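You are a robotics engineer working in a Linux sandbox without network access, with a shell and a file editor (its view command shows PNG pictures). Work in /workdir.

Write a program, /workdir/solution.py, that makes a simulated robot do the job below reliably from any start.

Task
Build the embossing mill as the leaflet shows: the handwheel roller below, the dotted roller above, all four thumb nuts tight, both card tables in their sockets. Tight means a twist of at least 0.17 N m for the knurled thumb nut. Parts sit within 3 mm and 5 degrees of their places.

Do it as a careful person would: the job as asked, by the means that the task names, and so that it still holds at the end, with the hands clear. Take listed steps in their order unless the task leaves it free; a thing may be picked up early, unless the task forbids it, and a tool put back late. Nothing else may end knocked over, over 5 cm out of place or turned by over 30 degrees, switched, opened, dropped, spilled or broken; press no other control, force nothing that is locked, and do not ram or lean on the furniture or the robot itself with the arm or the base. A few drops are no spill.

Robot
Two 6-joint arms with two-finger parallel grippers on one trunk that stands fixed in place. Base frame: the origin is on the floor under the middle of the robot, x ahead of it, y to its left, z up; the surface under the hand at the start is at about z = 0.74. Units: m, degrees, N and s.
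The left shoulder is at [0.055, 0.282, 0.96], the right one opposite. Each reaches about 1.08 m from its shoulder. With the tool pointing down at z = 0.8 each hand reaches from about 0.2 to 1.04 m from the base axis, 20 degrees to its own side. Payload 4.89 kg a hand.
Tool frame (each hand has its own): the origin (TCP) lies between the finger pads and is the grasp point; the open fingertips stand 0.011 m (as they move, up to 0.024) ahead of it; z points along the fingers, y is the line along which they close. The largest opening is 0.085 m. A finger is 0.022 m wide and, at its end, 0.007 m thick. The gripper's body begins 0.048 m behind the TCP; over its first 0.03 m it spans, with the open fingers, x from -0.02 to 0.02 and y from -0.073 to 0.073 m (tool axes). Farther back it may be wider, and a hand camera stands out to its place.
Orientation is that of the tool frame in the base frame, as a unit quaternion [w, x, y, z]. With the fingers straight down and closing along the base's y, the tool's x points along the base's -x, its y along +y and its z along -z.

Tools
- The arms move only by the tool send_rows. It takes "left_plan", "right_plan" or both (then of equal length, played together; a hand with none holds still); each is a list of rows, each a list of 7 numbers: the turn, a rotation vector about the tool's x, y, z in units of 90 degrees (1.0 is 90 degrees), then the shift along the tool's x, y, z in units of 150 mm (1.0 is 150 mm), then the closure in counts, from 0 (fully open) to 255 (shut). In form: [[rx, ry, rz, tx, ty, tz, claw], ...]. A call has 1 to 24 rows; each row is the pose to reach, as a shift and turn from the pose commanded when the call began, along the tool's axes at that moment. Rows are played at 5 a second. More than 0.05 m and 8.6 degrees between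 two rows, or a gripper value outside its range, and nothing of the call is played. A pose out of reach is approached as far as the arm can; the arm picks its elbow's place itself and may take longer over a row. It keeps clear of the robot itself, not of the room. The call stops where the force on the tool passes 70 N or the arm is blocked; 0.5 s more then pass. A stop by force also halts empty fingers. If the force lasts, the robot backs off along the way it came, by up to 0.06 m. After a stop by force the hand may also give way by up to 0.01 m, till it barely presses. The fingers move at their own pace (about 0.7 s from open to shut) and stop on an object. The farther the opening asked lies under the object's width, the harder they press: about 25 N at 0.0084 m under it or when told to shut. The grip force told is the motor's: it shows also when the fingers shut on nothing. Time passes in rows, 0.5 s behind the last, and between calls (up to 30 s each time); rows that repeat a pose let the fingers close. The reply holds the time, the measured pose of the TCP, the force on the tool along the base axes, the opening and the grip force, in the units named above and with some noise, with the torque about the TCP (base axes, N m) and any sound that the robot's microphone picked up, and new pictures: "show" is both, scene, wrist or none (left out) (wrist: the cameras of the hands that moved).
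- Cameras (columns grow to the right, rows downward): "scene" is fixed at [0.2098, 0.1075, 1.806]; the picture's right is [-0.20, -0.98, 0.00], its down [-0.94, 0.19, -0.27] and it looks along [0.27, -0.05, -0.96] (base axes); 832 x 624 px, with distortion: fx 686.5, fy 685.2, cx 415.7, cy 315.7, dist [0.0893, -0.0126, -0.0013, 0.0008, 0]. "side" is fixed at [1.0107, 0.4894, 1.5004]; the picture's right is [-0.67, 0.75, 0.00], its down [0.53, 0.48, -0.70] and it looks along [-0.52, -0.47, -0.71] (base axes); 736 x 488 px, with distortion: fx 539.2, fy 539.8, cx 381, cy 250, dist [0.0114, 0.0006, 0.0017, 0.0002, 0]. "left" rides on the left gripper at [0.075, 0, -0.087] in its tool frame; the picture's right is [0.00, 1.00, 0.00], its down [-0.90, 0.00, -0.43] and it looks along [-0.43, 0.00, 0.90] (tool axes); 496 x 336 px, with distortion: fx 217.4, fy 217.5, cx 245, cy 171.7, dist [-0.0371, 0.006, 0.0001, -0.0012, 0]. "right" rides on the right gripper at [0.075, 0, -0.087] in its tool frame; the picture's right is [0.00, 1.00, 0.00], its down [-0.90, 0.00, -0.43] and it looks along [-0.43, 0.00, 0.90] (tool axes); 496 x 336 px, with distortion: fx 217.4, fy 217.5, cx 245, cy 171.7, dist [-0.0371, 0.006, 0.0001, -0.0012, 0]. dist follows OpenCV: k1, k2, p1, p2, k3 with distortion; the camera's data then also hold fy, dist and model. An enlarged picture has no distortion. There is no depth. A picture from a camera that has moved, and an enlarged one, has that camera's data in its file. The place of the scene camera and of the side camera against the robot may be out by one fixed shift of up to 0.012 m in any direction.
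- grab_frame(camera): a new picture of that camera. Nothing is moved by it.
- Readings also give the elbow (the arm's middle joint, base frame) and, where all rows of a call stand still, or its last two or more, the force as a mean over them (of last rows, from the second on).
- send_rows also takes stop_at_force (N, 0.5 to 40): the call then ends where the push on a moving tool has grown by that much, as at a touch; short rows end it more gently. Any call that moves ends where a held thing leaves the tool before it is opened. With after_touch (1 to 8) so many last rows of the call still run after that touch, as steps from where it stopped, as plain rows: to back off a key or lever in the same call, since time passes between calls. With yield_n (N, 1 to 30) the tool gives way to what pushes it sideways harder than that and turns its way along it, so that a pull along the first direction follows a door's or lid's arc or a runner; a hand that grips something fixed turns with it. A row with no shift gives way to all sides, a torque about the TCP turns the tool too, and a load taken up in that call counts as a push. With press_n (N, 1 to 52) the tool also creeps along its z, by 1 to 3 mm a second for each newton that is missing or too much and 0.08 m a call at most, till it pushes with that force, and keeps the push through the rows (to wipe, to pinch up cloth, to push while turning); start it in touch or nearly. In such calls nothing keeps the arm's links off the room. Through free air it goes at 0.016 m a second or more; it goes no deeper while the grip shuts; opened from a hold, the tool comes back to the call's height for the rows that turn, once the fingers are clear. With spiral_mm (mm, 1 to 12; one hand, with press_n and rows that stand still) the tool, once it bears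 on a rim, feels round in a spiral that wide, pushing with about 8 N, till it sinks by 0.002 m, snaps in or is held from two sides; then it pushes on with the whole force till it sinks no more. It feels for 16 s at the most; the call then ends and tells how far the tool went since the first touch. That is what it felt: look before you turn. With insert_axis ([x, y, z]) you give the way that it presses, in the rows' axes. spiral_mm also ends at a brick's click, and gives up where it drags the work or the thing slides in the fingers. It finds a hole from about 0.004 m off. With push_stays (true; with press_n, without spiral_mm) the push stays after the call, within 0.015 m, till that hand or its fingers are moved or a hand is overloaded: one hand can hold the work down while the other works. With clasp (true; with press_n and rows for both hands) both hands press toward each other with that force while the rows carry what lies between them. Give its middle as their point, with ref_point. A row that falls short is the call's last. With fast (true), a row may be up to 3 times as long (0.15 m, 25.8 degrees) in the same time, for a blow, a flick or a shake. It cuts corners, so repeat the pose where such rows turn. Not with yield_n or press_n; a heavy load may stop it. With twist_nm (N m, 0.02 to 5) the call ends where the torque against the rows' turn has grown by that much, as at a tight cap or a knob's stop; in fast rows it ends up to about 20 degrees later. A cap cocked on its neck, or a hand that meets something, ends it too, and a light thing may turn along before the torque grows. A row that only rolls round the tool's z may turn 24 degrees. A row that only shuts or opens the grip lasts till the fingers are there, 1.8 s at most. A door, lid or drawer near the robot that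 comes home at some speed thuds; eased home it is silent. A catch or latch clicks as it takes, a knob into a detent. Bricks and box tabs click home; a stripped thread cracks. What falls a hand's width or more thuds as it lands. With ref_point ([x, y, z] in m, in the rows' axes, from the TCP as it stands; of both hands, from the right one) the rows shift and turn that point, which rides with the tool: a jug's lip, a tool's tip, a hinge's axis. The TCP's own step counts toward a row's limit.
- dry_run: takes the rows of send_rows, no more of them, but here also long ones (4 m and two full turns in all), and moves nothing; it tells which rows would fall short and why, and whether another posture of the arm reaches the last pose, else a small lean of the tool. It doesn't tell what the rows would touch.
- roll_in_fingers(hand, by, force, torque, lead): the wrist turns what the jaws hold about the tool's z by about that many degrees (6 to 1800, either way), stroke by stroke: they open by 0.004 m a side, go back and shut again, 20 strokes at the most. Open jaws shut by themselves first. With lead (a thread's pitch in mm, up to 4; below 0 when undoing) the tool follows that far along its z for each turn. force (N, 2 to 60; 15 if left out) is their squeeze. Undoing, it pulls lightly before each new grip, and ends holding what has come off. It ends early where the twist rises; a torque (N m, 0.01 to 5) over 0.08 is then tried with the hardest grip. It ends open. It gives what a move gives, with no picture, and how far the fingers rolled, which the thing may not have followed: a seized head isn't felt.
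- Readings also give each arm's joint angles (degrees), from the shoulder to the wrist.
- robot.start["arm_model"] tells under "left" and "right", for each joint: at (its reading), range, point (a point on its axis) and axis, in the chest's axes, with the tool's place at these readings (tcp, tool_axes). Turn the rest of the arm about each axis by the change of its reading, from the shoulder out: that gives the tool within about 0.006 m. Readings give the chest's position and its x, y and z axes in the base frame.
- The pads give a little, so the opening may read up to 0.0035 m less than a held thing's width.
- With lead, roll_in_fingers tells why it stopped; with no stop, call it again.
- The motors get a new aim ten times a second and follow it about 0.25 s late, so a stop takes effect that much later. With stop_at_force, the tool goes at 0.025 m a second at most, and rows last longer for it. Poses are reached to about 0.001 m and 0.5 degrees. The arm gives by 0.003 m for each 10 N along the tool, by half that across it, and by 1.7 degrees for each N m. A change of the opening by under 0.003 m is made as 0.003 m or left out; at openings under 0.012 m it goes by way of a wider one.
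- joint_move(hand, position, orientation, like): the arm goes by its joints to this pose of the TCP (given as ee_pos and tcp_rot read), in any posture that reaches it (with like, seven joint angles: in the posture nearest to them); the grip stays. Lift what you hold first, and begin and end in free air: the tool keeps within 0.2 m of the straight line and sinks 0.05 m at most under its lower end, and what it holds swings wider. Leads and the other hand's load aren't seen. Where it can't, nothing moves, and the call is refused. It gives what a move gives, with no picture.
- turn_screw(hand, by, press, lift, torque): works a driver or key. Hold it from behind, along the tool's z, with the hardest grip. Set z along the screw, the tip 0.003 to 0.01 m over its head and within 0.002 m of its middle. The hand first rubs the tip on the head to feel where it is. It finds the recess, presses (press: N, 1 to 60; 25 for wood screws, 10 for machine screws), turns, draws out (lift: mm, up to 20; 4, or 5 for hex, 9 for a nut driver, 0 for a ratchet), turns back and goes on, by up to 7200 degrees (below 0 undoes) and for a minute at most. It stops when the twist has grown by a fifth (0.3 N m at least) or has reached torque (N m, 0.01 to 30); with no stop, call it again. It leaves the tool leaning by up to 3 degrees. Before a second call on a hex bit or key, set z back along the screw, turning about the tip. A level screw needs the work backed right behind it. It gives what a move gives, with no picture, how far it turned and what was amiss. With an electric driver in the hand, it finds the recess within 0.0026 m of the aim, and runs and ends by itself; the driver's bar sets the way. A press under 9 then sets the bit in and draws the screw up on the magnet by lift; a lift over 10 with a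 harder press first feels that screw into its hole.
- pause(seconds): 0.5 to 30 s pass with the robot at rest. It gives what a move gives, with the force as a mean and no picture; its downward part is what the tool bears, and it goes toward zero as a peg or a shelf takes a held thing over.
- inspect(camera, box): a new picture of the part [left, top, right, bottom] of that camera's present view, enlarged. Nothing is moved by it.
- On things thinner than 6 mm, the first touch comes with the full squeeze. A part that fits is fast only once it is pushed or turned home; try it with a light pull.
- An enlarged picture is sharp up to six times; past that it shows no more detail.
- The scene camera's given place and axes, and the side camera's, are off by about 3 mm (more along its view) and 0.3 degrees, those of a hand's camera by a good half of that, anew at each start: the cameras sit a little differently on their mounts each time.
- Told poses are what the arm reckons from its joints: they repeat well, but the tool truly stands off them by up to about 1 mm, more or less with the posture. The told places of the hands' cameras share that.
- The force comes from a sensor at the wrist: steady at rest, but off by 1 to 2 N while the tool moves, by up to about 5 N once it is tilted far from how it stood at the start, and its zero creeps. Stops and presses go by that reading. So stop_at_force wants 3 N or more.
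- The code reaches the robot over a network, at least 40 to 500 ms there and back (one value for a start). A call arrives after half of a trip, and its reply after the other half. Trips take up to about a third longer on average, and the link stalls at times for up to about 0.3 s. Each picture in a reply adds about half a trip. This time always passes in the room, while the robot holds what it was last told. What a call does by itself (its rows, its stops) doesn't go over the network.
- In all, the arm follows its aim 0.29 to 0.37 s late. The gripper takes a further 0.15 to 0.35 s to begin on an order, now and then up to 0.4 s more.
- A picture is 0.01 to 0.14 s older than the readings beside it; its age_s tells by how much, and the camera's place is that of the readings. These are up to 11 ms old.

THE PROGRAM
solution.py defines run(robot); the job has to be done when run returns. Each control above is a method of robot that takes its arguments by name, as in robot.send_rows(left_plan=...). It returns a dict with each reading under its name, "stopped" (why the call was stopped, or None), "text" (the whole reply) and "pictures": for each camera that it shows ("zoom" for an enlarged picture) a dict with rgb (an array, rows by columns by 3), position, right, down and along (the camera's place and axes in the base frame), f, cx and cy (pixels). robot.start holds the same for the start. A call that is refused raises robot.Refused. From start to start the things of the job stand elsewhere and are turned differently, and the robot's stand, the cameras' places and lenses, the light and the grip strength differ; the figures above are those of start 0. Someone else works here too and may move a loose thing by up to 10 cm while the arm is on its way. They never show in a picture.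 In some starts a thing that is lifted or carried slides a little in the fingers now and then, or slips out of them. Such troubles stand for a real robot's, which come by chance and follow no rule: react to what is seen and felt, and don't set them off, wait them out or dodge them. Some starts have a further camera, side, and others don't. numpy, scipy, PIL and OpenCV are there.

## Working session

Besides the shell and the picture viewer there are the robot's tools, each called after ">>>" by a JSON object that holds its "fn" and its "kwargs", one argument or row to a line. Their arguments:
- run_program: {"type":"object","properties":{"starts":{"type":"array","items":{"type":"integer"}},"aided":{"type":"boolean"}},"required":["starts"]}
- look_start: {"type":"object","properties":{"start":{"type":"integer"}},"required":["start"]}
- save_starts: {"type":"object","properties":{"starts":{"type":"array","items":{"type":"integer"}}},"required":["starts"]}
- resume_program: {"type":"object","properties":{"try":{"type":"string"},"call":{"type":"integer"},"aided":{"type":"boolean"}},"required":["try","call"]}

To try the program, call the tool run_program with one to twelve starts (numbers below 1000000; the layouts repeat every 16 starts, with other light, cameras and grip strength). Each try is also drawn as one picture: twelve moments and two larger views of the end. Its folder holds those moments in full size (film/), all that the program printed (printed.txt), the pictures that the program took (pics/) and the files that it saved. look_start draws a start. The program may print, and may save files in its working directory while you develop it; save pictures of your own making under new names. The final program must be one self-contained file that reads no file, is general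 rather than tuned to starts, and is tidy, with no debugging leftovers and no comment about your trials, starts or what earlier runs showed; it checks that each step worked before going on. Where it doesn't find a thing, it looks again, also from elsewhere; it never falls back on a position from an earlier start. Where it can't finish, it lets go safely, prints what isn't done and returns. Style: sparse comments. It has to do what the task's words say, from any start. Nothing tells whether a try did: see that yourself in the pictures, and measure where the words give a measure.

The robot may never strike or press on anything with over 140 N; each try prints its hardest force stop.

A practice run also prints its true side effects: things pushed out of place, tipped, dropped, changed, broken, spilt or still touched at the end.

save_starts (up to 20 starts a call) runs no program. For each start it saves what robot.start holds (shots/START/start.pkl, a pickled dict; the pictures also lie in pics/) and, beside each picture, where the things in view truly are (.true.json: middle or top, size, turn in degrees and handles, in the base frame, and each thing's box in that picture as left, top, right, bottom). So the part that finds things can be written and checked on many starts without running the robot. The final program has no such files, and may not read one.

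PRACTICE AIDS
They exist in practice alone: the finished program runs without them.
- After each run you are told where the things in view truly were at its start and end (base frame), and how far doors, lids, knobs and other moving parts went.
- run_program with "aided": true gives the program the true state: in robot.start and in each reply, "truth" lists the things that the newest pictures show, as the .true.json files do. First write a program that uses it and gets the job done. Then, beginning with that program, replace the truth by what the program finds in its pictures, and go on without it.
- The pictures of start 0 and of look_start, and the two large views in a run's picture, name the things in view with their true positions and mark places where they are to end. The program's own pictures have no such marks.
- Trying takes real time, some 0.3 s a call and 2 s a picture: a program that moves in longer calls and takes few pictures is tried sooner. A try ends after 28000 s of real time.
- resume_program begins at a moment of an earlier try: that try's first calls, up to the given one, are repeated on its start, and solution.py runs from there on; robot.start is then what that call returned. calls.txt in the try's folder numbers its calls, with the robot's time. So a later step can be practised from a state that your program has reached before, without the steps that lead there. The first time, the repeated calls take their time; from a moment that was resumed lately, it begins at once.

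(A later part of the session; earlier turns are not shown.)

View /workdir/tmp/a.jpg

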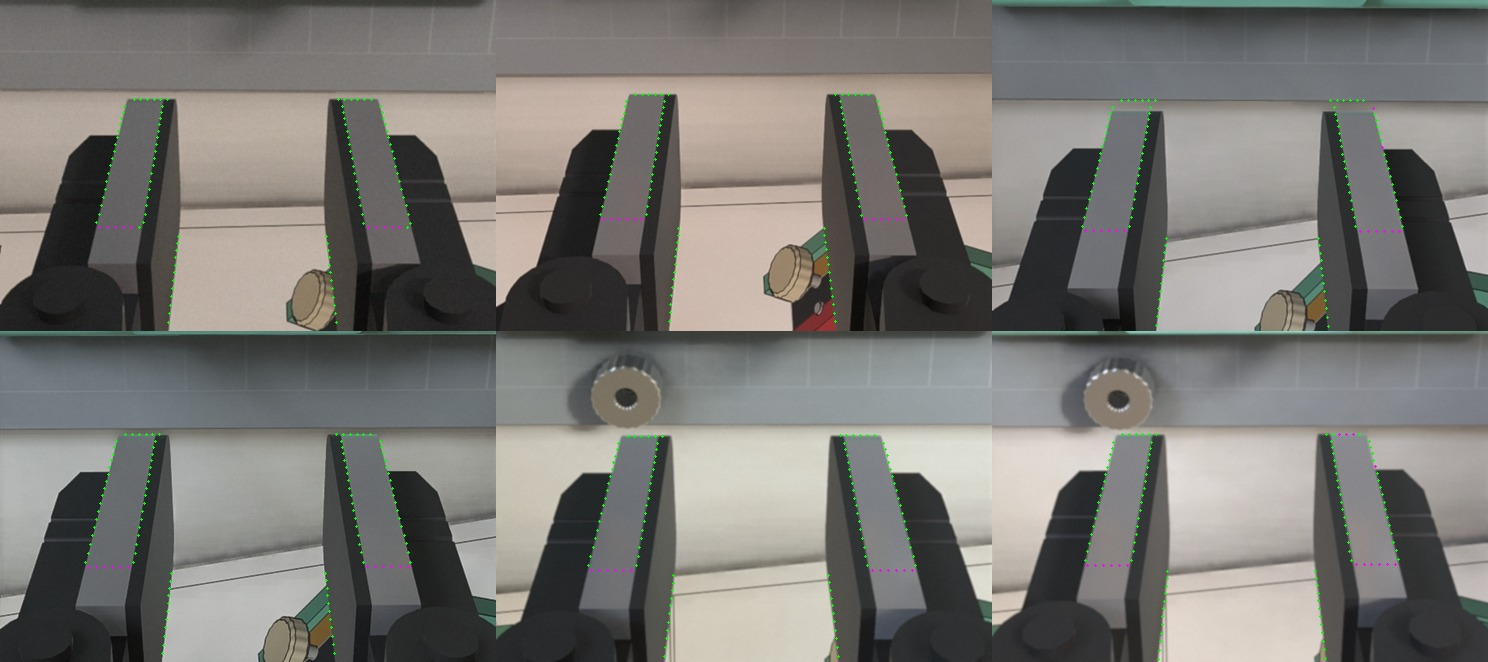

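```bash
cd /workdir && ls -la . src tmp runs
```

```text
.:
total 68
drwxr-xr-x  8 agent agent  4096 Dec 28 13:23 .
drwxr-xr-x 22 root  root   4096 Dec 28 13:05 ..
-rw-r--r--  1 agent agent   827 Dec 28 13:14 ex1.py
-rw-r--r--  1 agent agent  2528 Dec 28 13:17 ex2.py
-rw-r--r--  1 agent agent  1620 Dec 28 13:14 lib0.py
-rw-r--r--  1 agent agent   883 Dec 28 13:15 mont.py
drwxr-xr-x  2 agent agent  4096 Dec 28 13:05 pics
drwxr-xr-x 10 agent agent  4096 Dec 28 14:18 runs
drwxr-xr-x 24 agent agent  4096 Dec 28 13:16 shots
-rw-r--r--  1 agent agent 14817 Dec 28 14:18 solution.py
drwxr-xr-x  2 agent agent  4096 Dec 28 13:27 src
drwxr-xr-x  3 agent agent  4096 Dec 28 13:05 start0
drwxr-xr-x  2 agent agent  4096 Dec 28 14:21 tmp

runs:
total 40
drwxr-xr-x 10 agent agent 4096 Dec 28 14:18 .
drwxr-xr-x  8 agent agent 4096 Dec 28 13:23 ..
drwxr-xr-x  4 agent agent 4096 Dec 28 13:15 002_start0
drwxr-xr-x  4 agent agent 4096 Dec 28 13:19 004_start0
drwxr-xr-x  4 agent agent 4096 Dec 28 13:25 005_start1
drwxr-xr-x  4 agent agent 4096 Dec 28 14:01 006_start15
drwxr-xr-x  4 agent agent 4096 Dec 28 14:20 007_start13
drwxr-xr-x  4 agent agent 4096 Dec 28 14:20 007_start2
drwxr-xr-x  4 agent agent 4096 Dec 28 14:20 007_start4
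drwxr-xr-x  4 agent agent 4096 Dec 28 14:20 007_start9

src:
total 32
drwxr-xr-x 2 agent agent 4096 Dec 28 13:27 .
drwxr-xr-x 8 agent agent 4096 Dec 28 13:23 ..
-rw-r--r-- 1 agent agent 7365 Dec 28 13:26 a_geom.py
-rw-r--r-- 1 agent agent 3319 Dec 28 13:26 b_models.py
-rw-r--r-- 1 agent agent 9023 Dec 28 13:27 c_fit.py

tmp:
total 2428
drwxr-xr-x 2 agent agent   4096 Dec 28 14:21 .
drwxr-xr-x 8 agent agent   4096 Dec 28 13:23 ..
-rw-r--r-- 1 agent agent 168189 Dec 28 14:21 a.jpg
-rw-r--r-- 1 agent agent  65783 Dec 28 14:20 b.jpg
-rw-r--r-- 1 agent agent   1438 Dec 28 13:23 ex3.py
-rw-r--r-- 1 agent agent   5825 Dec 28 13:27 ex4.py
-rw-r--r-- 1 agent agent   2333 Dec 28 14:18 ex5.py
-rw-r--r-- 1 agent agent   1800 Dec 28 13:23 exlib.py
-rw-r--r-- 1 agent agent 578370 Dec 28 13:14 m0.jpg
-rw-r--r-- 1 agent agent 511544 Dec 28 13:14 m1.jpg
-rw-r--r-- 1 agent agent 542746 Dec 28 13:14 m2.jpg
-rw-r--r-- 1 agent agent 536110 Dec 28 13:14 m3.jpg
-rw-r--r-- 1 agent agent   1509 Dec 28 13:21 meas.py
-rw-r--r-- 1 agent agent   2822 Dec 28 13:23 models0.py
-rw-r--r-- 1 agent agent    883 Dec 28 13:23 mont.py
-rw-r--r-- 1 agent agent   1018 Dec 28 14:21 ortho.py
-rw-r--r-- 1 agent agent   1701 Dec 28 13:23 t1.py
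-rw-r--r-- 1 agent agent   1044 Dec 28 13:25 t2.py
-rw-r--r-- 1 agent agent    856 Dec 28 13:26 t3.py
-rw-r--r-- 1 agent agent    305 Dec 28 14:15 t4.py
-rw-r--r-- 1 agent agent   1920 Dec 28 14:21 t5.py
-rw-r--r-- 1 agent agent    457 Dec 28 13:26 vis.py
```

```bash
cd /workdir && cat src/a_geom.py src/b_models.py src/c_fit.py
```

```text
"""Builds the embossing mill: finds each part by its edges, sets it in place and checks it."""
import itertools

import cv2
import numpy as np
from scipy import ndimage
from scipy.spatial.transform import Rotation

MM = 1e-3
EX, EY, EZ = np.eye(3)
HANDS = ("left", "right")
RNG = np.random.default_rng(0)


# ---------------------------------------------------------------- poses (4 x 4, metres)

def unit(v):
    v = np.asarray(v, float)
    return v / np.maximum(np.linalg.norm(v, axis=-1, keepdims=True), 1e-12)


def turn(axis, degrees):
    return Rotation.from_rotvec(unit(axis) * np.radians(degrees)).as_matrix()


def pose(p=(0, 0, 0), rot=None):
    out = np.eye(4)
    out[:3, 3] = p
    if rot is not None:
        out[:3, :3] = rot
    return out


def inv(t):
    return pose(-t[:3, :3].T @ t[:3, 3], t[:3, :3].T)


def apply(t, points):
    return np.asarray(points) @ t[:3, :3].T + t[:3, 3]


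def shifted(t, by):
    return pose(t[:3, 3] + by, t[:3, :3])


def nudged(t, delta):
    """The pose shifted by delta[:3] and turned about its own origin by the vector delta[3:]."""
    return pose(t[:3, 3] + delta[:3], Rotation.from_rotvec(delta[3:]).as_matrix() @ t[:3, :3])


def rotvec(a, b):
    return Rotation.from_matrix(b[:3, :3] @ a[:3, :3].T).as_rotvec()


def angle(a, b):
    return np.degrees(np.linalg.norm(rotvec(a, b)))


def gap(a, b):
    return np.linalg.norm(a[:3, 3] - b[:3, 3])


def between(u, v):
    return np.degrees(np.arccos(np.clip(unit(u) @ unit(v), -1, 1)))


def swing(u, v):
    """The smallest turn that takes direction u to direction v."""
    axis = np.cross(u, v)
    if np.linalg.norm(axis) < 1e-9:
        axis = np.cross(u, EX if abs(u[0]) < 0.9 else EY)
    return turn(axis, between(u, v))


def heading(v):
    return np.degrees(np.arctan2(v[1], v[0]))


# ---------------------------------------------------------------- shapes (given in mm)

class Shape:
    """Boxes and rods that fill a part, and the edges that a camera sees on it."""

    def __init__(self, size):
        self.size = size * MM
        self.boxes, self.rods, self.rounds = [], [], []
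        self.points, self.tangents = np.zeros((0, 3)), np.zeros((0, 3))
        self.weights = np.zeros(0)

    def add(self, points, tangents, weight):
        self.points = np.vstack([self.points, points * MM])
        self.tangents = np.vstack([self.tangents, np.broadcast_to(tangents, points.shape)])
        self.weights = np.r_[self.weights, np.full(len(points), weight)]

    def line(self, a, b, step=3.0, weight=1.0):
        a, b = np.array(a, float), np.array(b, float)
        n = max(1, int(np.linalg.norm(b - a) / step))
        self.add(a + np.outer((np.arange(n) + 0.5) / n, b - a), unit(b - a), weight)

    def arc(self, centre, u, v, radius, degrees=360, n=16, weight=1.0):
        a = np.radians(degrees) * (np.arange(n)[:, None] + 0.5) / n
        self.add(centre + radius * (np.cos(a) * u + np.sin(a) * v), np.cos(a) * v - np.sin(a) * u, weight)

    def frame(self, lo, hi, z, inset=0.0, step=3.0, weight=1.0):
        for x in (lo[0], hi[0]):
            self.line((x, lo[1] + inset, z), (x, hi[1] - inset, z), step, weight)
        for y in (lo[1], hi[1]):
            self.line((lo[0] + inset, y, z), (hi[0] - inset, y, z), step, weight)

    def box(self, lo, hi, edges=True, step=3.0):
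        lo, hi = np.minimum(lo, hi).astype(float), np.maximum(lo, hi).astype(float)
        self.boxes.append(((lo + hi) / 2 * MM, (hi - lo) / 2 * MM))
        if edges:
            self.frame(lo, hi, lo[2], step=step)
            self.frame(lo, hi, hi[2], step=step)
            for x, y in itertools.product((lo[0], hi[0]), (lo[1], hi[1])):
                self.line((x, y, lo[2]), (x, y, hi[2]), step)

    def rod(self, centre, axis, half, radius, step=3.0, weight=1.0):
        centre = np.array(centre, float)
        self.rods.append((centre * MM, axis, half * MM, radius * MM))
        n = max(2, int(2 * half / step))
        along = np.outer((np.arange(n) + 0.5) / n * 2 * half - half, np.eye(3)[axis])
        if weight:
            self.rounds.append(((centre + along) * MM, np.eye(3)[axis], radius * MM, weight))

    def outline(self, eye):
        """Edge points, tangents and weights, with the silhouettes of the rods as seen from eye."""
        points, tangents, weights = [self.points], [self.tangents], [self.weights]
        for spine, axis, radius, weight in self.rounds:
            out = eye - spine[0]
            out -= axis * (out @ axis)
            c = min(radius / max(np.linalg.norm(out), 1e-6), 1.0)
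            for side in (-1, 1):
                points.append(spine + radius * (c * unit(out) + side * np.sqrt(1 - c * c) * np.cross(axis, unit(out))))
                tangents.append(np.broadcast_to(axis, spine.shape))
                weights.append(np.full(len(spine), weight))
        return np.vstack(points), np.vstack(tangents), np.concatenate(weights)

    def hides(self, eye, points, grow):
        """Which points lie behind or inside this shape (grown by so much), seen from eye."""
        ray = points - eye
        ray = np.where(np.abs(ray) < 1e-9, 1e-9, ray)
        hidden = np.zeros(len(points), bool)
        for centre, half in self.boxes:
            a, b = (centre - half - grow - eye) / ray, (centre + half + grow - eye) / ray
            near, far = np.minimum(a, b).max(1), np.maximum(a, b).min(1)
            hidden |= (near < far) & (near < 1) & (far > 0)
        for centre, axis, half, radius in self.rods:
            across = [k for k in range(3) if k != axis]
            o, d = (eye - centre)[across], ray[:, across]
            dd, od = (d * d).sum(1), d @ o
            root = np.sqrt(np.maximum(od * od - dd * (o @ o - (radius + grow) ** 2), 0))
            a, b = [(centre[axis] + s * (half + grow) - eye[axis]) / ray[:, axis] for s in (-1, 1)]
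            near = np.maximum((-od - root) / dd, np.minimum(a, b))
            far = np.minimum((-od + root) / dd, np.maximum(a, b))
            hidden |= (near < far) & (near < 1) & (far > 0)
        return hidden

    def distance(self, points):
        """Signed distance of points from the shape."""
        best = np.full(len(points), np.inf)
        offsets = [np.abs(points - centre) - half for centre, half in self.boxes]
        for centre, axis, half, radius in self.rods:
            d = points - centre
            offsets.append(np.c_[np.abs(d[:, axis]) - half, np.linalg.norm(np.delete(d, axis, 1), axis=1) - radius])
        for q in offsets:
            best = np.minimum(best, np.linalg.norm(np.maximum(q, 0), axis=1) + np.minimum(q.max(1), 0))
        return best

    def skin(self, step=4 * MM):
        """Points spread over the surface."""
        def spread(half):
            return np.linspace(-half, half, int(np.ceil(2 * half / step)) + 1)

        out = []
        for centre, half in self.boxes:
            grid = np.stack(np.meshgrid(*[spread(h) for h in half]), -1).reshape(-1, 3)
            out.append(centre + grid[(np.abs(grid) > half - 1e-9).any(1)])
        for centre, axis, half, radius in self.rods:
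            a = np.linspace(0, 2 * np.pi, 4 * int(np.ceil(1.6 * radius / step)), endpoint=False)
            ring = np.insert(radius * np.c_[np.cos(a), np.sin(a)], axis, 0, 1)
            out += [centre + ring + s * np.eye(3)[axis] for s in spread(half)]
        return np.vstack(out)


def block_shape(height, grooves):
    s, h = Shape(40), height / 2
    s.box((-39, -10, -h), (39, 10, h), edges=False)
    for face, end in itertools.product((-1, 1), repeat=2):
        z, groove = face * h, 5.1 if face in grooves else 0
        s.line((39 * end, -10, z), (39 * end, 10, z), 2)
        s.line((39 * end, 10 * face, -h), (39 * end, 10 * face, h))
        s.arc((28 * end, 0, z), EX, EY, 3.4)
        for k in (-1, 1):
            s.line((groove * k, 10 * end, z), (39 * k, 10 * end, z))
        if groove:
            s.line((groove * end, -10, z), (groove * end, 10, z))
            s.arc((0, 10 * end, z), EX, -face * EZ, groove, 180, 10)
    return s


def roller_shape(wheel):
    s = Shape(90)
    s.rod((0, 0, 0), 1, 58.4, 13)
    for k in (-1, 1):
        end = 98 if wheel and k < 0 else 82
        s.arc((0, 58.4 * k, 0), EX, EZ, 13, n=28)
        s.arc((0, 59.4 * k, 0), EX, EZ, 12, n=28)
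        s.rod((0, k * (59.4 + end) / 2, 0), 1, (end - 59.4) / 2, 5)
        s.arc((0, end * k, 0), EX, EZ, 4.8)
        if wheel:
            s.arc((0, -106 + 7.5 * k, 0), EX, EZ, 21.8, n=36)
    if wheel:
        s.rod((0, -106, 0), 1, 6.5, 22.6)
    return s


def nut_shape():
    s = Shape(11)
    s.rod((0, 0, 1.5), 2, 5, 10.75, 1.5)
    s.rod((0, 0, -5), 2, 1.5, 7, 1.5)
    for z, radius, n in ((6.3, 10.75, 40), (-3.3, 10.75, 40), (-6.5, 7, 24), (6.4, 3.1, 20), (-6.4, 3.1, 20)):
        s.arc((0, 0, z), EX, EY, radius, n=n)
    return s


def table_shape():
    s = Shape(56)
    s.box((-12, -30, -23.5), (12, 30, 5.5))
    s.box((-25, -56, 5.5), (25, 56, 9.5))
    for k in (-1, 1):
        s.box((-25, 52 * k, 9.5), (25, 56 * k, 23.5), step=2.5)
    return s


def base_shape():
    s = Shape(90)
    s.box((-62, -86, 0), (62, 86, 18), edges=False)
    s.box((-64, -88, 2), (64, 88, 16), edges=False)
    for k, z in itertools.product((-1, 1), (2, 16)):
        s.rod((62 * k, 0, z), 1, 84, 2, 5, 0.5)
        s.rod((0, 86 * k, z), 0, 60, 2, 5, 0.5)
    for e in (-1, 1):
        x = 42 * e
        s.frame((x - 12.5, -30.5), (x + 12.5, 30.5), 28, 1, 2.5)
        s.frame((x - 16.5, -34.5), (x + 16.5, 34.5), 28, 3, 2.5)
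        for k in (-1, 1):
            s.box((x + 12.5 * k, -34.5, 18), (x + 16.5 * k, 34.5, 28), edges=False)
            s.box((x - 12.5, 30.5 * k, 18), (x + 12.5, 34.5 * k, 28), edges=False)
            s.rod((28 * e, 70 * k, 48), 2, 30, 2.9)
            s.rod((28 * e, 70 * k, 85.5), 2, 7.5, 3.0, 1.5)
            s.arc((28 * e, 70 * k, 94), EX, EY, 2.1, n=8)
    return s


def fingertip(width):
    """How far the fingertips stand ahead of the TCP at this opening."""
    return np.sqrt((57.15 * MM) ** 2 - (width / 2 - 5.5 * MM) ** 2) - 32.5 * MM


def gripper_shape(width):
    s, w, tip = Shape(100), width / MM / 2, fingertip(width) / MM
    for k in (-1, 1):
        for half, inner, outer, front, back in ((11, w, w + 7, tip, tip - 38), (8, w + 7, w + 13, tip - 7, tip - 40),
                                                (14, w, w + 33, tip - 40, tip - 58), (19, 0.4 * w, 62 + w / 4, tip - 58, -92)):
            s.box((-half, inner * k, back), (half, outer * k, front), edges=False)
    s.box((-19, -40, -100), (19, 40, -47), edges=False)
    s.box((-56, -17, -123), (-30, 17, -84), edges=False)
    s.rod((0, 0, -150), 2, 50, 39, weight=0)
    return s


# ---------------------------------------------------------------- fitting shapes to pictures

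class View:
    """An undistorted picture with its camera's pose, and what stands in front of the parts."""

    def __init__(self, picture, mount=np.eye(4)):
        u, _, vt = np.linalg.svd(np.array([picture[k] for k in ("right", "down", "along")], float).T)
        self.told = pose(picture["position"], u @ vt)
        self.pose = self.told @ mount
        self.f, self.centre = float(picture["f"]), np.array([picture["cx"], picture["cy"]]) - 0.5
        self.rgb = np.asarray(picture["rgb"])
        self.size = np.array(self.rgb.shape[1::-1])
        self.log = cv2.GaussianBlur(np.log(self.rgb.astype(np.float32) + 25), (0, 0), 0.7)
        self.covers = []

    @property
    def eye(self):
        return self.pose[:3, 3]

    def project(self, points):
        c = apply(inv(self.pose), points)
        return self.centre + self.f * c[..., :2] / np.maximum(c[..., 2:], 1e-3)

    def holds(self, pixels, margin=2):
        return ((pixels > margin) & (pixels < self.size - 1 - margin)).all(-1)

    def sample(self, image, pixels):
        flat = pixels.reshape(len(pixels), -1, 2).astype(np.float32)
        out = cv2.remap(image, flat, None, cv2.INTER_LINEAR, borderMode=cv2.BORDER_REPLICATE)
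        return out.reshape(pixels.shape[:-1] + image.shape[2:])


class Edges:
    """The edges of a posed shape that one view shows, and the contrast across each of them."""

    def __init__(self, view, shape, at, reach, covers=()):
        eye = apply(inv(at), view.eye)
        points, tangents, weights = shape.outline(eye)
        keep = ~shape.hides(eye, points, -0.25 * MM)
        points, tangents, weights = apply(at, points[keep]), tangents[keep] @ at[:3, :3].T, weights[keep]
        self.total = weights.sum()
        pixels = view.project(points)
        along = view.project(points + tangents * 0.1 * MM) - pixels
        depth = (points - view.eye) @ view.pose[:3, 2]
        length = np.linalg.norm(along, axis=1) * depth / (view.f * 0.1 * MM)
        keep = view.holds(pixels) & (depth > 0.02) & (length > 0.25)
        for other, where, grow in list(covers) + view.covers:
            back = inv(where)
            keep &= ~other.hides(apply(back, view.eye), apply(back, points), grow)
        self.points, self.pixels, depth = points[keep], pixels[keep], depth[keep]
        self.weights = weights[keep] * np.minimum(length[keep], 1)
        self.count = len(self.points)
        if not self.count:
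            return
        along = unit(along[keep])
        self.normals = np.c_[-along[:, 1], along[:, 0]]
        self.scale = view.f / np.median(depth)
        slope = ((self.pixels - view.centre) * self.normals).sum(1) / view.f
        self.pull = (np.c_[self.normals, -slope] * (view.f / depth)[:, None]) @ view.pose[:3, :3].T
        self.jacobian = np.c_[self.pull, np.cross(self.points - at[:3, 3], self.pull)]
        self.reach = int(np.clip(reach * self.scale, 4, 120))
        across = np.arange(-self.reach - 1, self.reach + 2)
        taps = np.linspace(-1, 1, 5) * np.clip(0.8 * MM * self.scale, 1.5, 4)
        grid = (self.pixels[:, None, None] + across[None, :, None, None] * self.normals[:, None, None]
                + taps[None, None, :, None] * along[:, None, None])
        strip = view.sample(view.log, grid).mean(2)
        self.step = np.linalg.norm(strip[:, 2:] - strip[:, :-2], axis=2)
        beside = ndimage.grey_opening(self.step, size=(1, 9), mode="nearest")
        sharp = np.maximum(self.step - beside - 0.008, 0)
        self.peaks = (self.step >= ndimage.maximum_filter1d(self.step, 3, axis=1)) * sharp / (sharp + 0.05)
        self.peaks[:, [0, -1]] = 0

    def response(self, slack):
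        """For each edge point and offset in pixels, how well a contrast within slack supports it."""
        width = max(slack * self.scale, 0.9)
        offsets = np.arange(-int(2 * width) - 1, int(2 * width) + 2)
        log = ndimage.grey_dilation(np.log(self.peaks + 1e-4), structure=-0.5 * (offsets[None] / width) ** 2,
                                    mode="constant", cval=-9)
        return np.exp(log)

    def matches(self, slack):
        """The offset in pixels of the likeliest contrast near each point, and its strength."""
        width = max(slack * self.scale, 1.0)
        value = self.peaks * np.exp(-0.5 * (np.arange(-self.reach, self.reach + 1) / width) ** 2)
        k = np.clip(value.argmax(1), 1, 2 * self.reach - 1)
        rows = np.arange(self.count)
        a, b, c = (self.step[rows, k + d] for d in (-1, 0, 1))
        return k - self.reach + np.clip(0.5 * (a - c) / np.minimum(a - 2 * b + c, -1e-6), -0.5, 0.5), value[rows, k]


def seen_edges(views, shape, at, reach, covers):
    return [e for e in (Edges(v, shape, at, reach, covers) for v in views) if e.count > 3]


def freedom(shift, degrees):
    """Columns that span the motions a fit may make, each as long as the motion that is expected."""
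    basis = np.diag(np.r_[np.broadcast_to(shift, 3) * MM, np.radians(np.broadcast_to(degrees, 3))])
    return basis[:, basis.any(0)]


def search(views, shape, at, basis, covers=(), rounds=(1.0, 0.45, 0.2), tries=700):
    """Random search for the pose whose edges meet the most contrast."""
    for spread in rounds:
        span = spread * np.linalg.norm((np.abs(basis[:3]) + shape.size * np.abs(basis[3:])), axis=1).max()
        edges = seen_edges(views, shape, at, 2.5 * span, covers)
        if not edges:
            break
        mean, root = np.zeros(basis.shape[1]), spread * np.eye(basis.shape[1])
        for slack in (0.25, 0.18, 0.12, 0.08):
            draws = mean + np.vstack([np.zeros(len(mean)), RNG.standard_normal((tries, len(mean))) @ root.T])
            scores = 0
            for e in edges:
                table = (e.response(slack * span) * e.weights[:, None]).astype(np.float32)
                index = np.clip(np.rint(draws @ (e.jacobian @ basis).T).astype(int) + e.reach, 0, 2 * e.reach)
                scores = scores + table.ravel()[index + np.arange(e.count) * table.shape[1]].sum(1)
            best = draws[np.argsort(-scores)[:tries // 25]]
            mean = best[:3].mean(0)
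            root = np.linalg.cholesky((best - mean).T @ (best - mean) / len(best) + (0.04 * spread) ** 2 * np.eye(len(mean)))
        at = nudged(at, basis @ best[0])
    return at


def polish(views, shape, at, basis, covers=(), slacks=(0.8, 0.6, 0.4, 0.3, 0.2, 0.2)):
    """Least squares on the nearest contrasts."""
    moved = np.zeros(basis.shape[1])
    for slack in slacks:
        normal, pull = np.eye(len(moved)), -moved
        for e in seen_edges(views, shape, at, 3 * slack * MM, covers):
            offset, strength = e.matches(slack * MM)
            jacobian, weight = e.jacobian @ basis, strength * e.weights
            normal += jacobian.T @ (jacobian * weight[:, None])
            pull = pull + jacobian.T @ (offset * weight)
        step = np.linalg.solve(normal, pull)
        moved += step
        at = nudged(at, basis @ step)
    return at


def support(views, shape, at, covers=(), slack=0.3):
    """Mean contrast on the visible edges, and which share of the edges is in view."""
    edges = [Edges(v, shape, at, 3 * slack * MM, covers) for v in views]
    seen = sum(e.weights.sum() for e in edges)
    found = sum(e.matches(slack * MM)[1] @ e.weights for e in edges if e.count)
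    return found / max(seen, 1.0), seen / max(sum(e.total for e in edges), 1.0)


def calibrate(views, shape, at):
    """The shape's pose and the error of the hand camera's mount that agree with all views."""
    mount, moved = inv(views[0].told) @ views[0].pose, np.zeros(12)
    basis = np.diag(np.r_[[5 * MM] * 3, np.radians([0.05, 0.05, 1]), [1 * MM] * 3, np.radians([0.1] * 3)])
    own = [polish([v], shape, search([v], shape, at, freedom(3, 0.5)), freedom(2, 1)) for v in views]
    fits = []
    for view, fit in zip(views, own):
        e = Edges(view, shape, fit, MM)
        weight = e.matches(0.2 * MM)[1] * e.weights
        spread = np.linalg.inv(e.jacobian.T @ (e.jacobian * weight[:, None]) + 1e4 * np.eye(6))
        fits.append((inv(view.pose) @ fit, np.linalg.inv(spread + np.diag(np.r_[[0.3 * MM] * 3, [1e-3] * 3] ** 2))))
    for _ in range(4):
        normal, pull = np.eye(12), -moved
        for view, (seen, trust) in zip(views, fits):
            camera = view.told @ mount
            fit, rot = camera @ seen, camera[:3, :3]
            lever = np.cross(rot.T, fit[:3, 3] - camera[:3, 3]).T
            jacobian = np.c_[np.eye(6), -np.block([[rot, lever], [np.zeros((3, 3)), rot]])] @ basis
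            normal += jacobian.T @ trust @ jacobian
            pull = pull + jacobian.T @ trust @ np.r_[fit[:3, 3] - at[:3, 3], rotvec(at, fit)]
        step = np.linalg.solve(normal, pull)
        moved += step
        at, mount = nudged(at, (basis @ step)[:6]), mount @ nudged(np.eye(4), (basis @ step)[6:])
    for view in views:
        view.pose = view.told @ mount
    return at, mount
```

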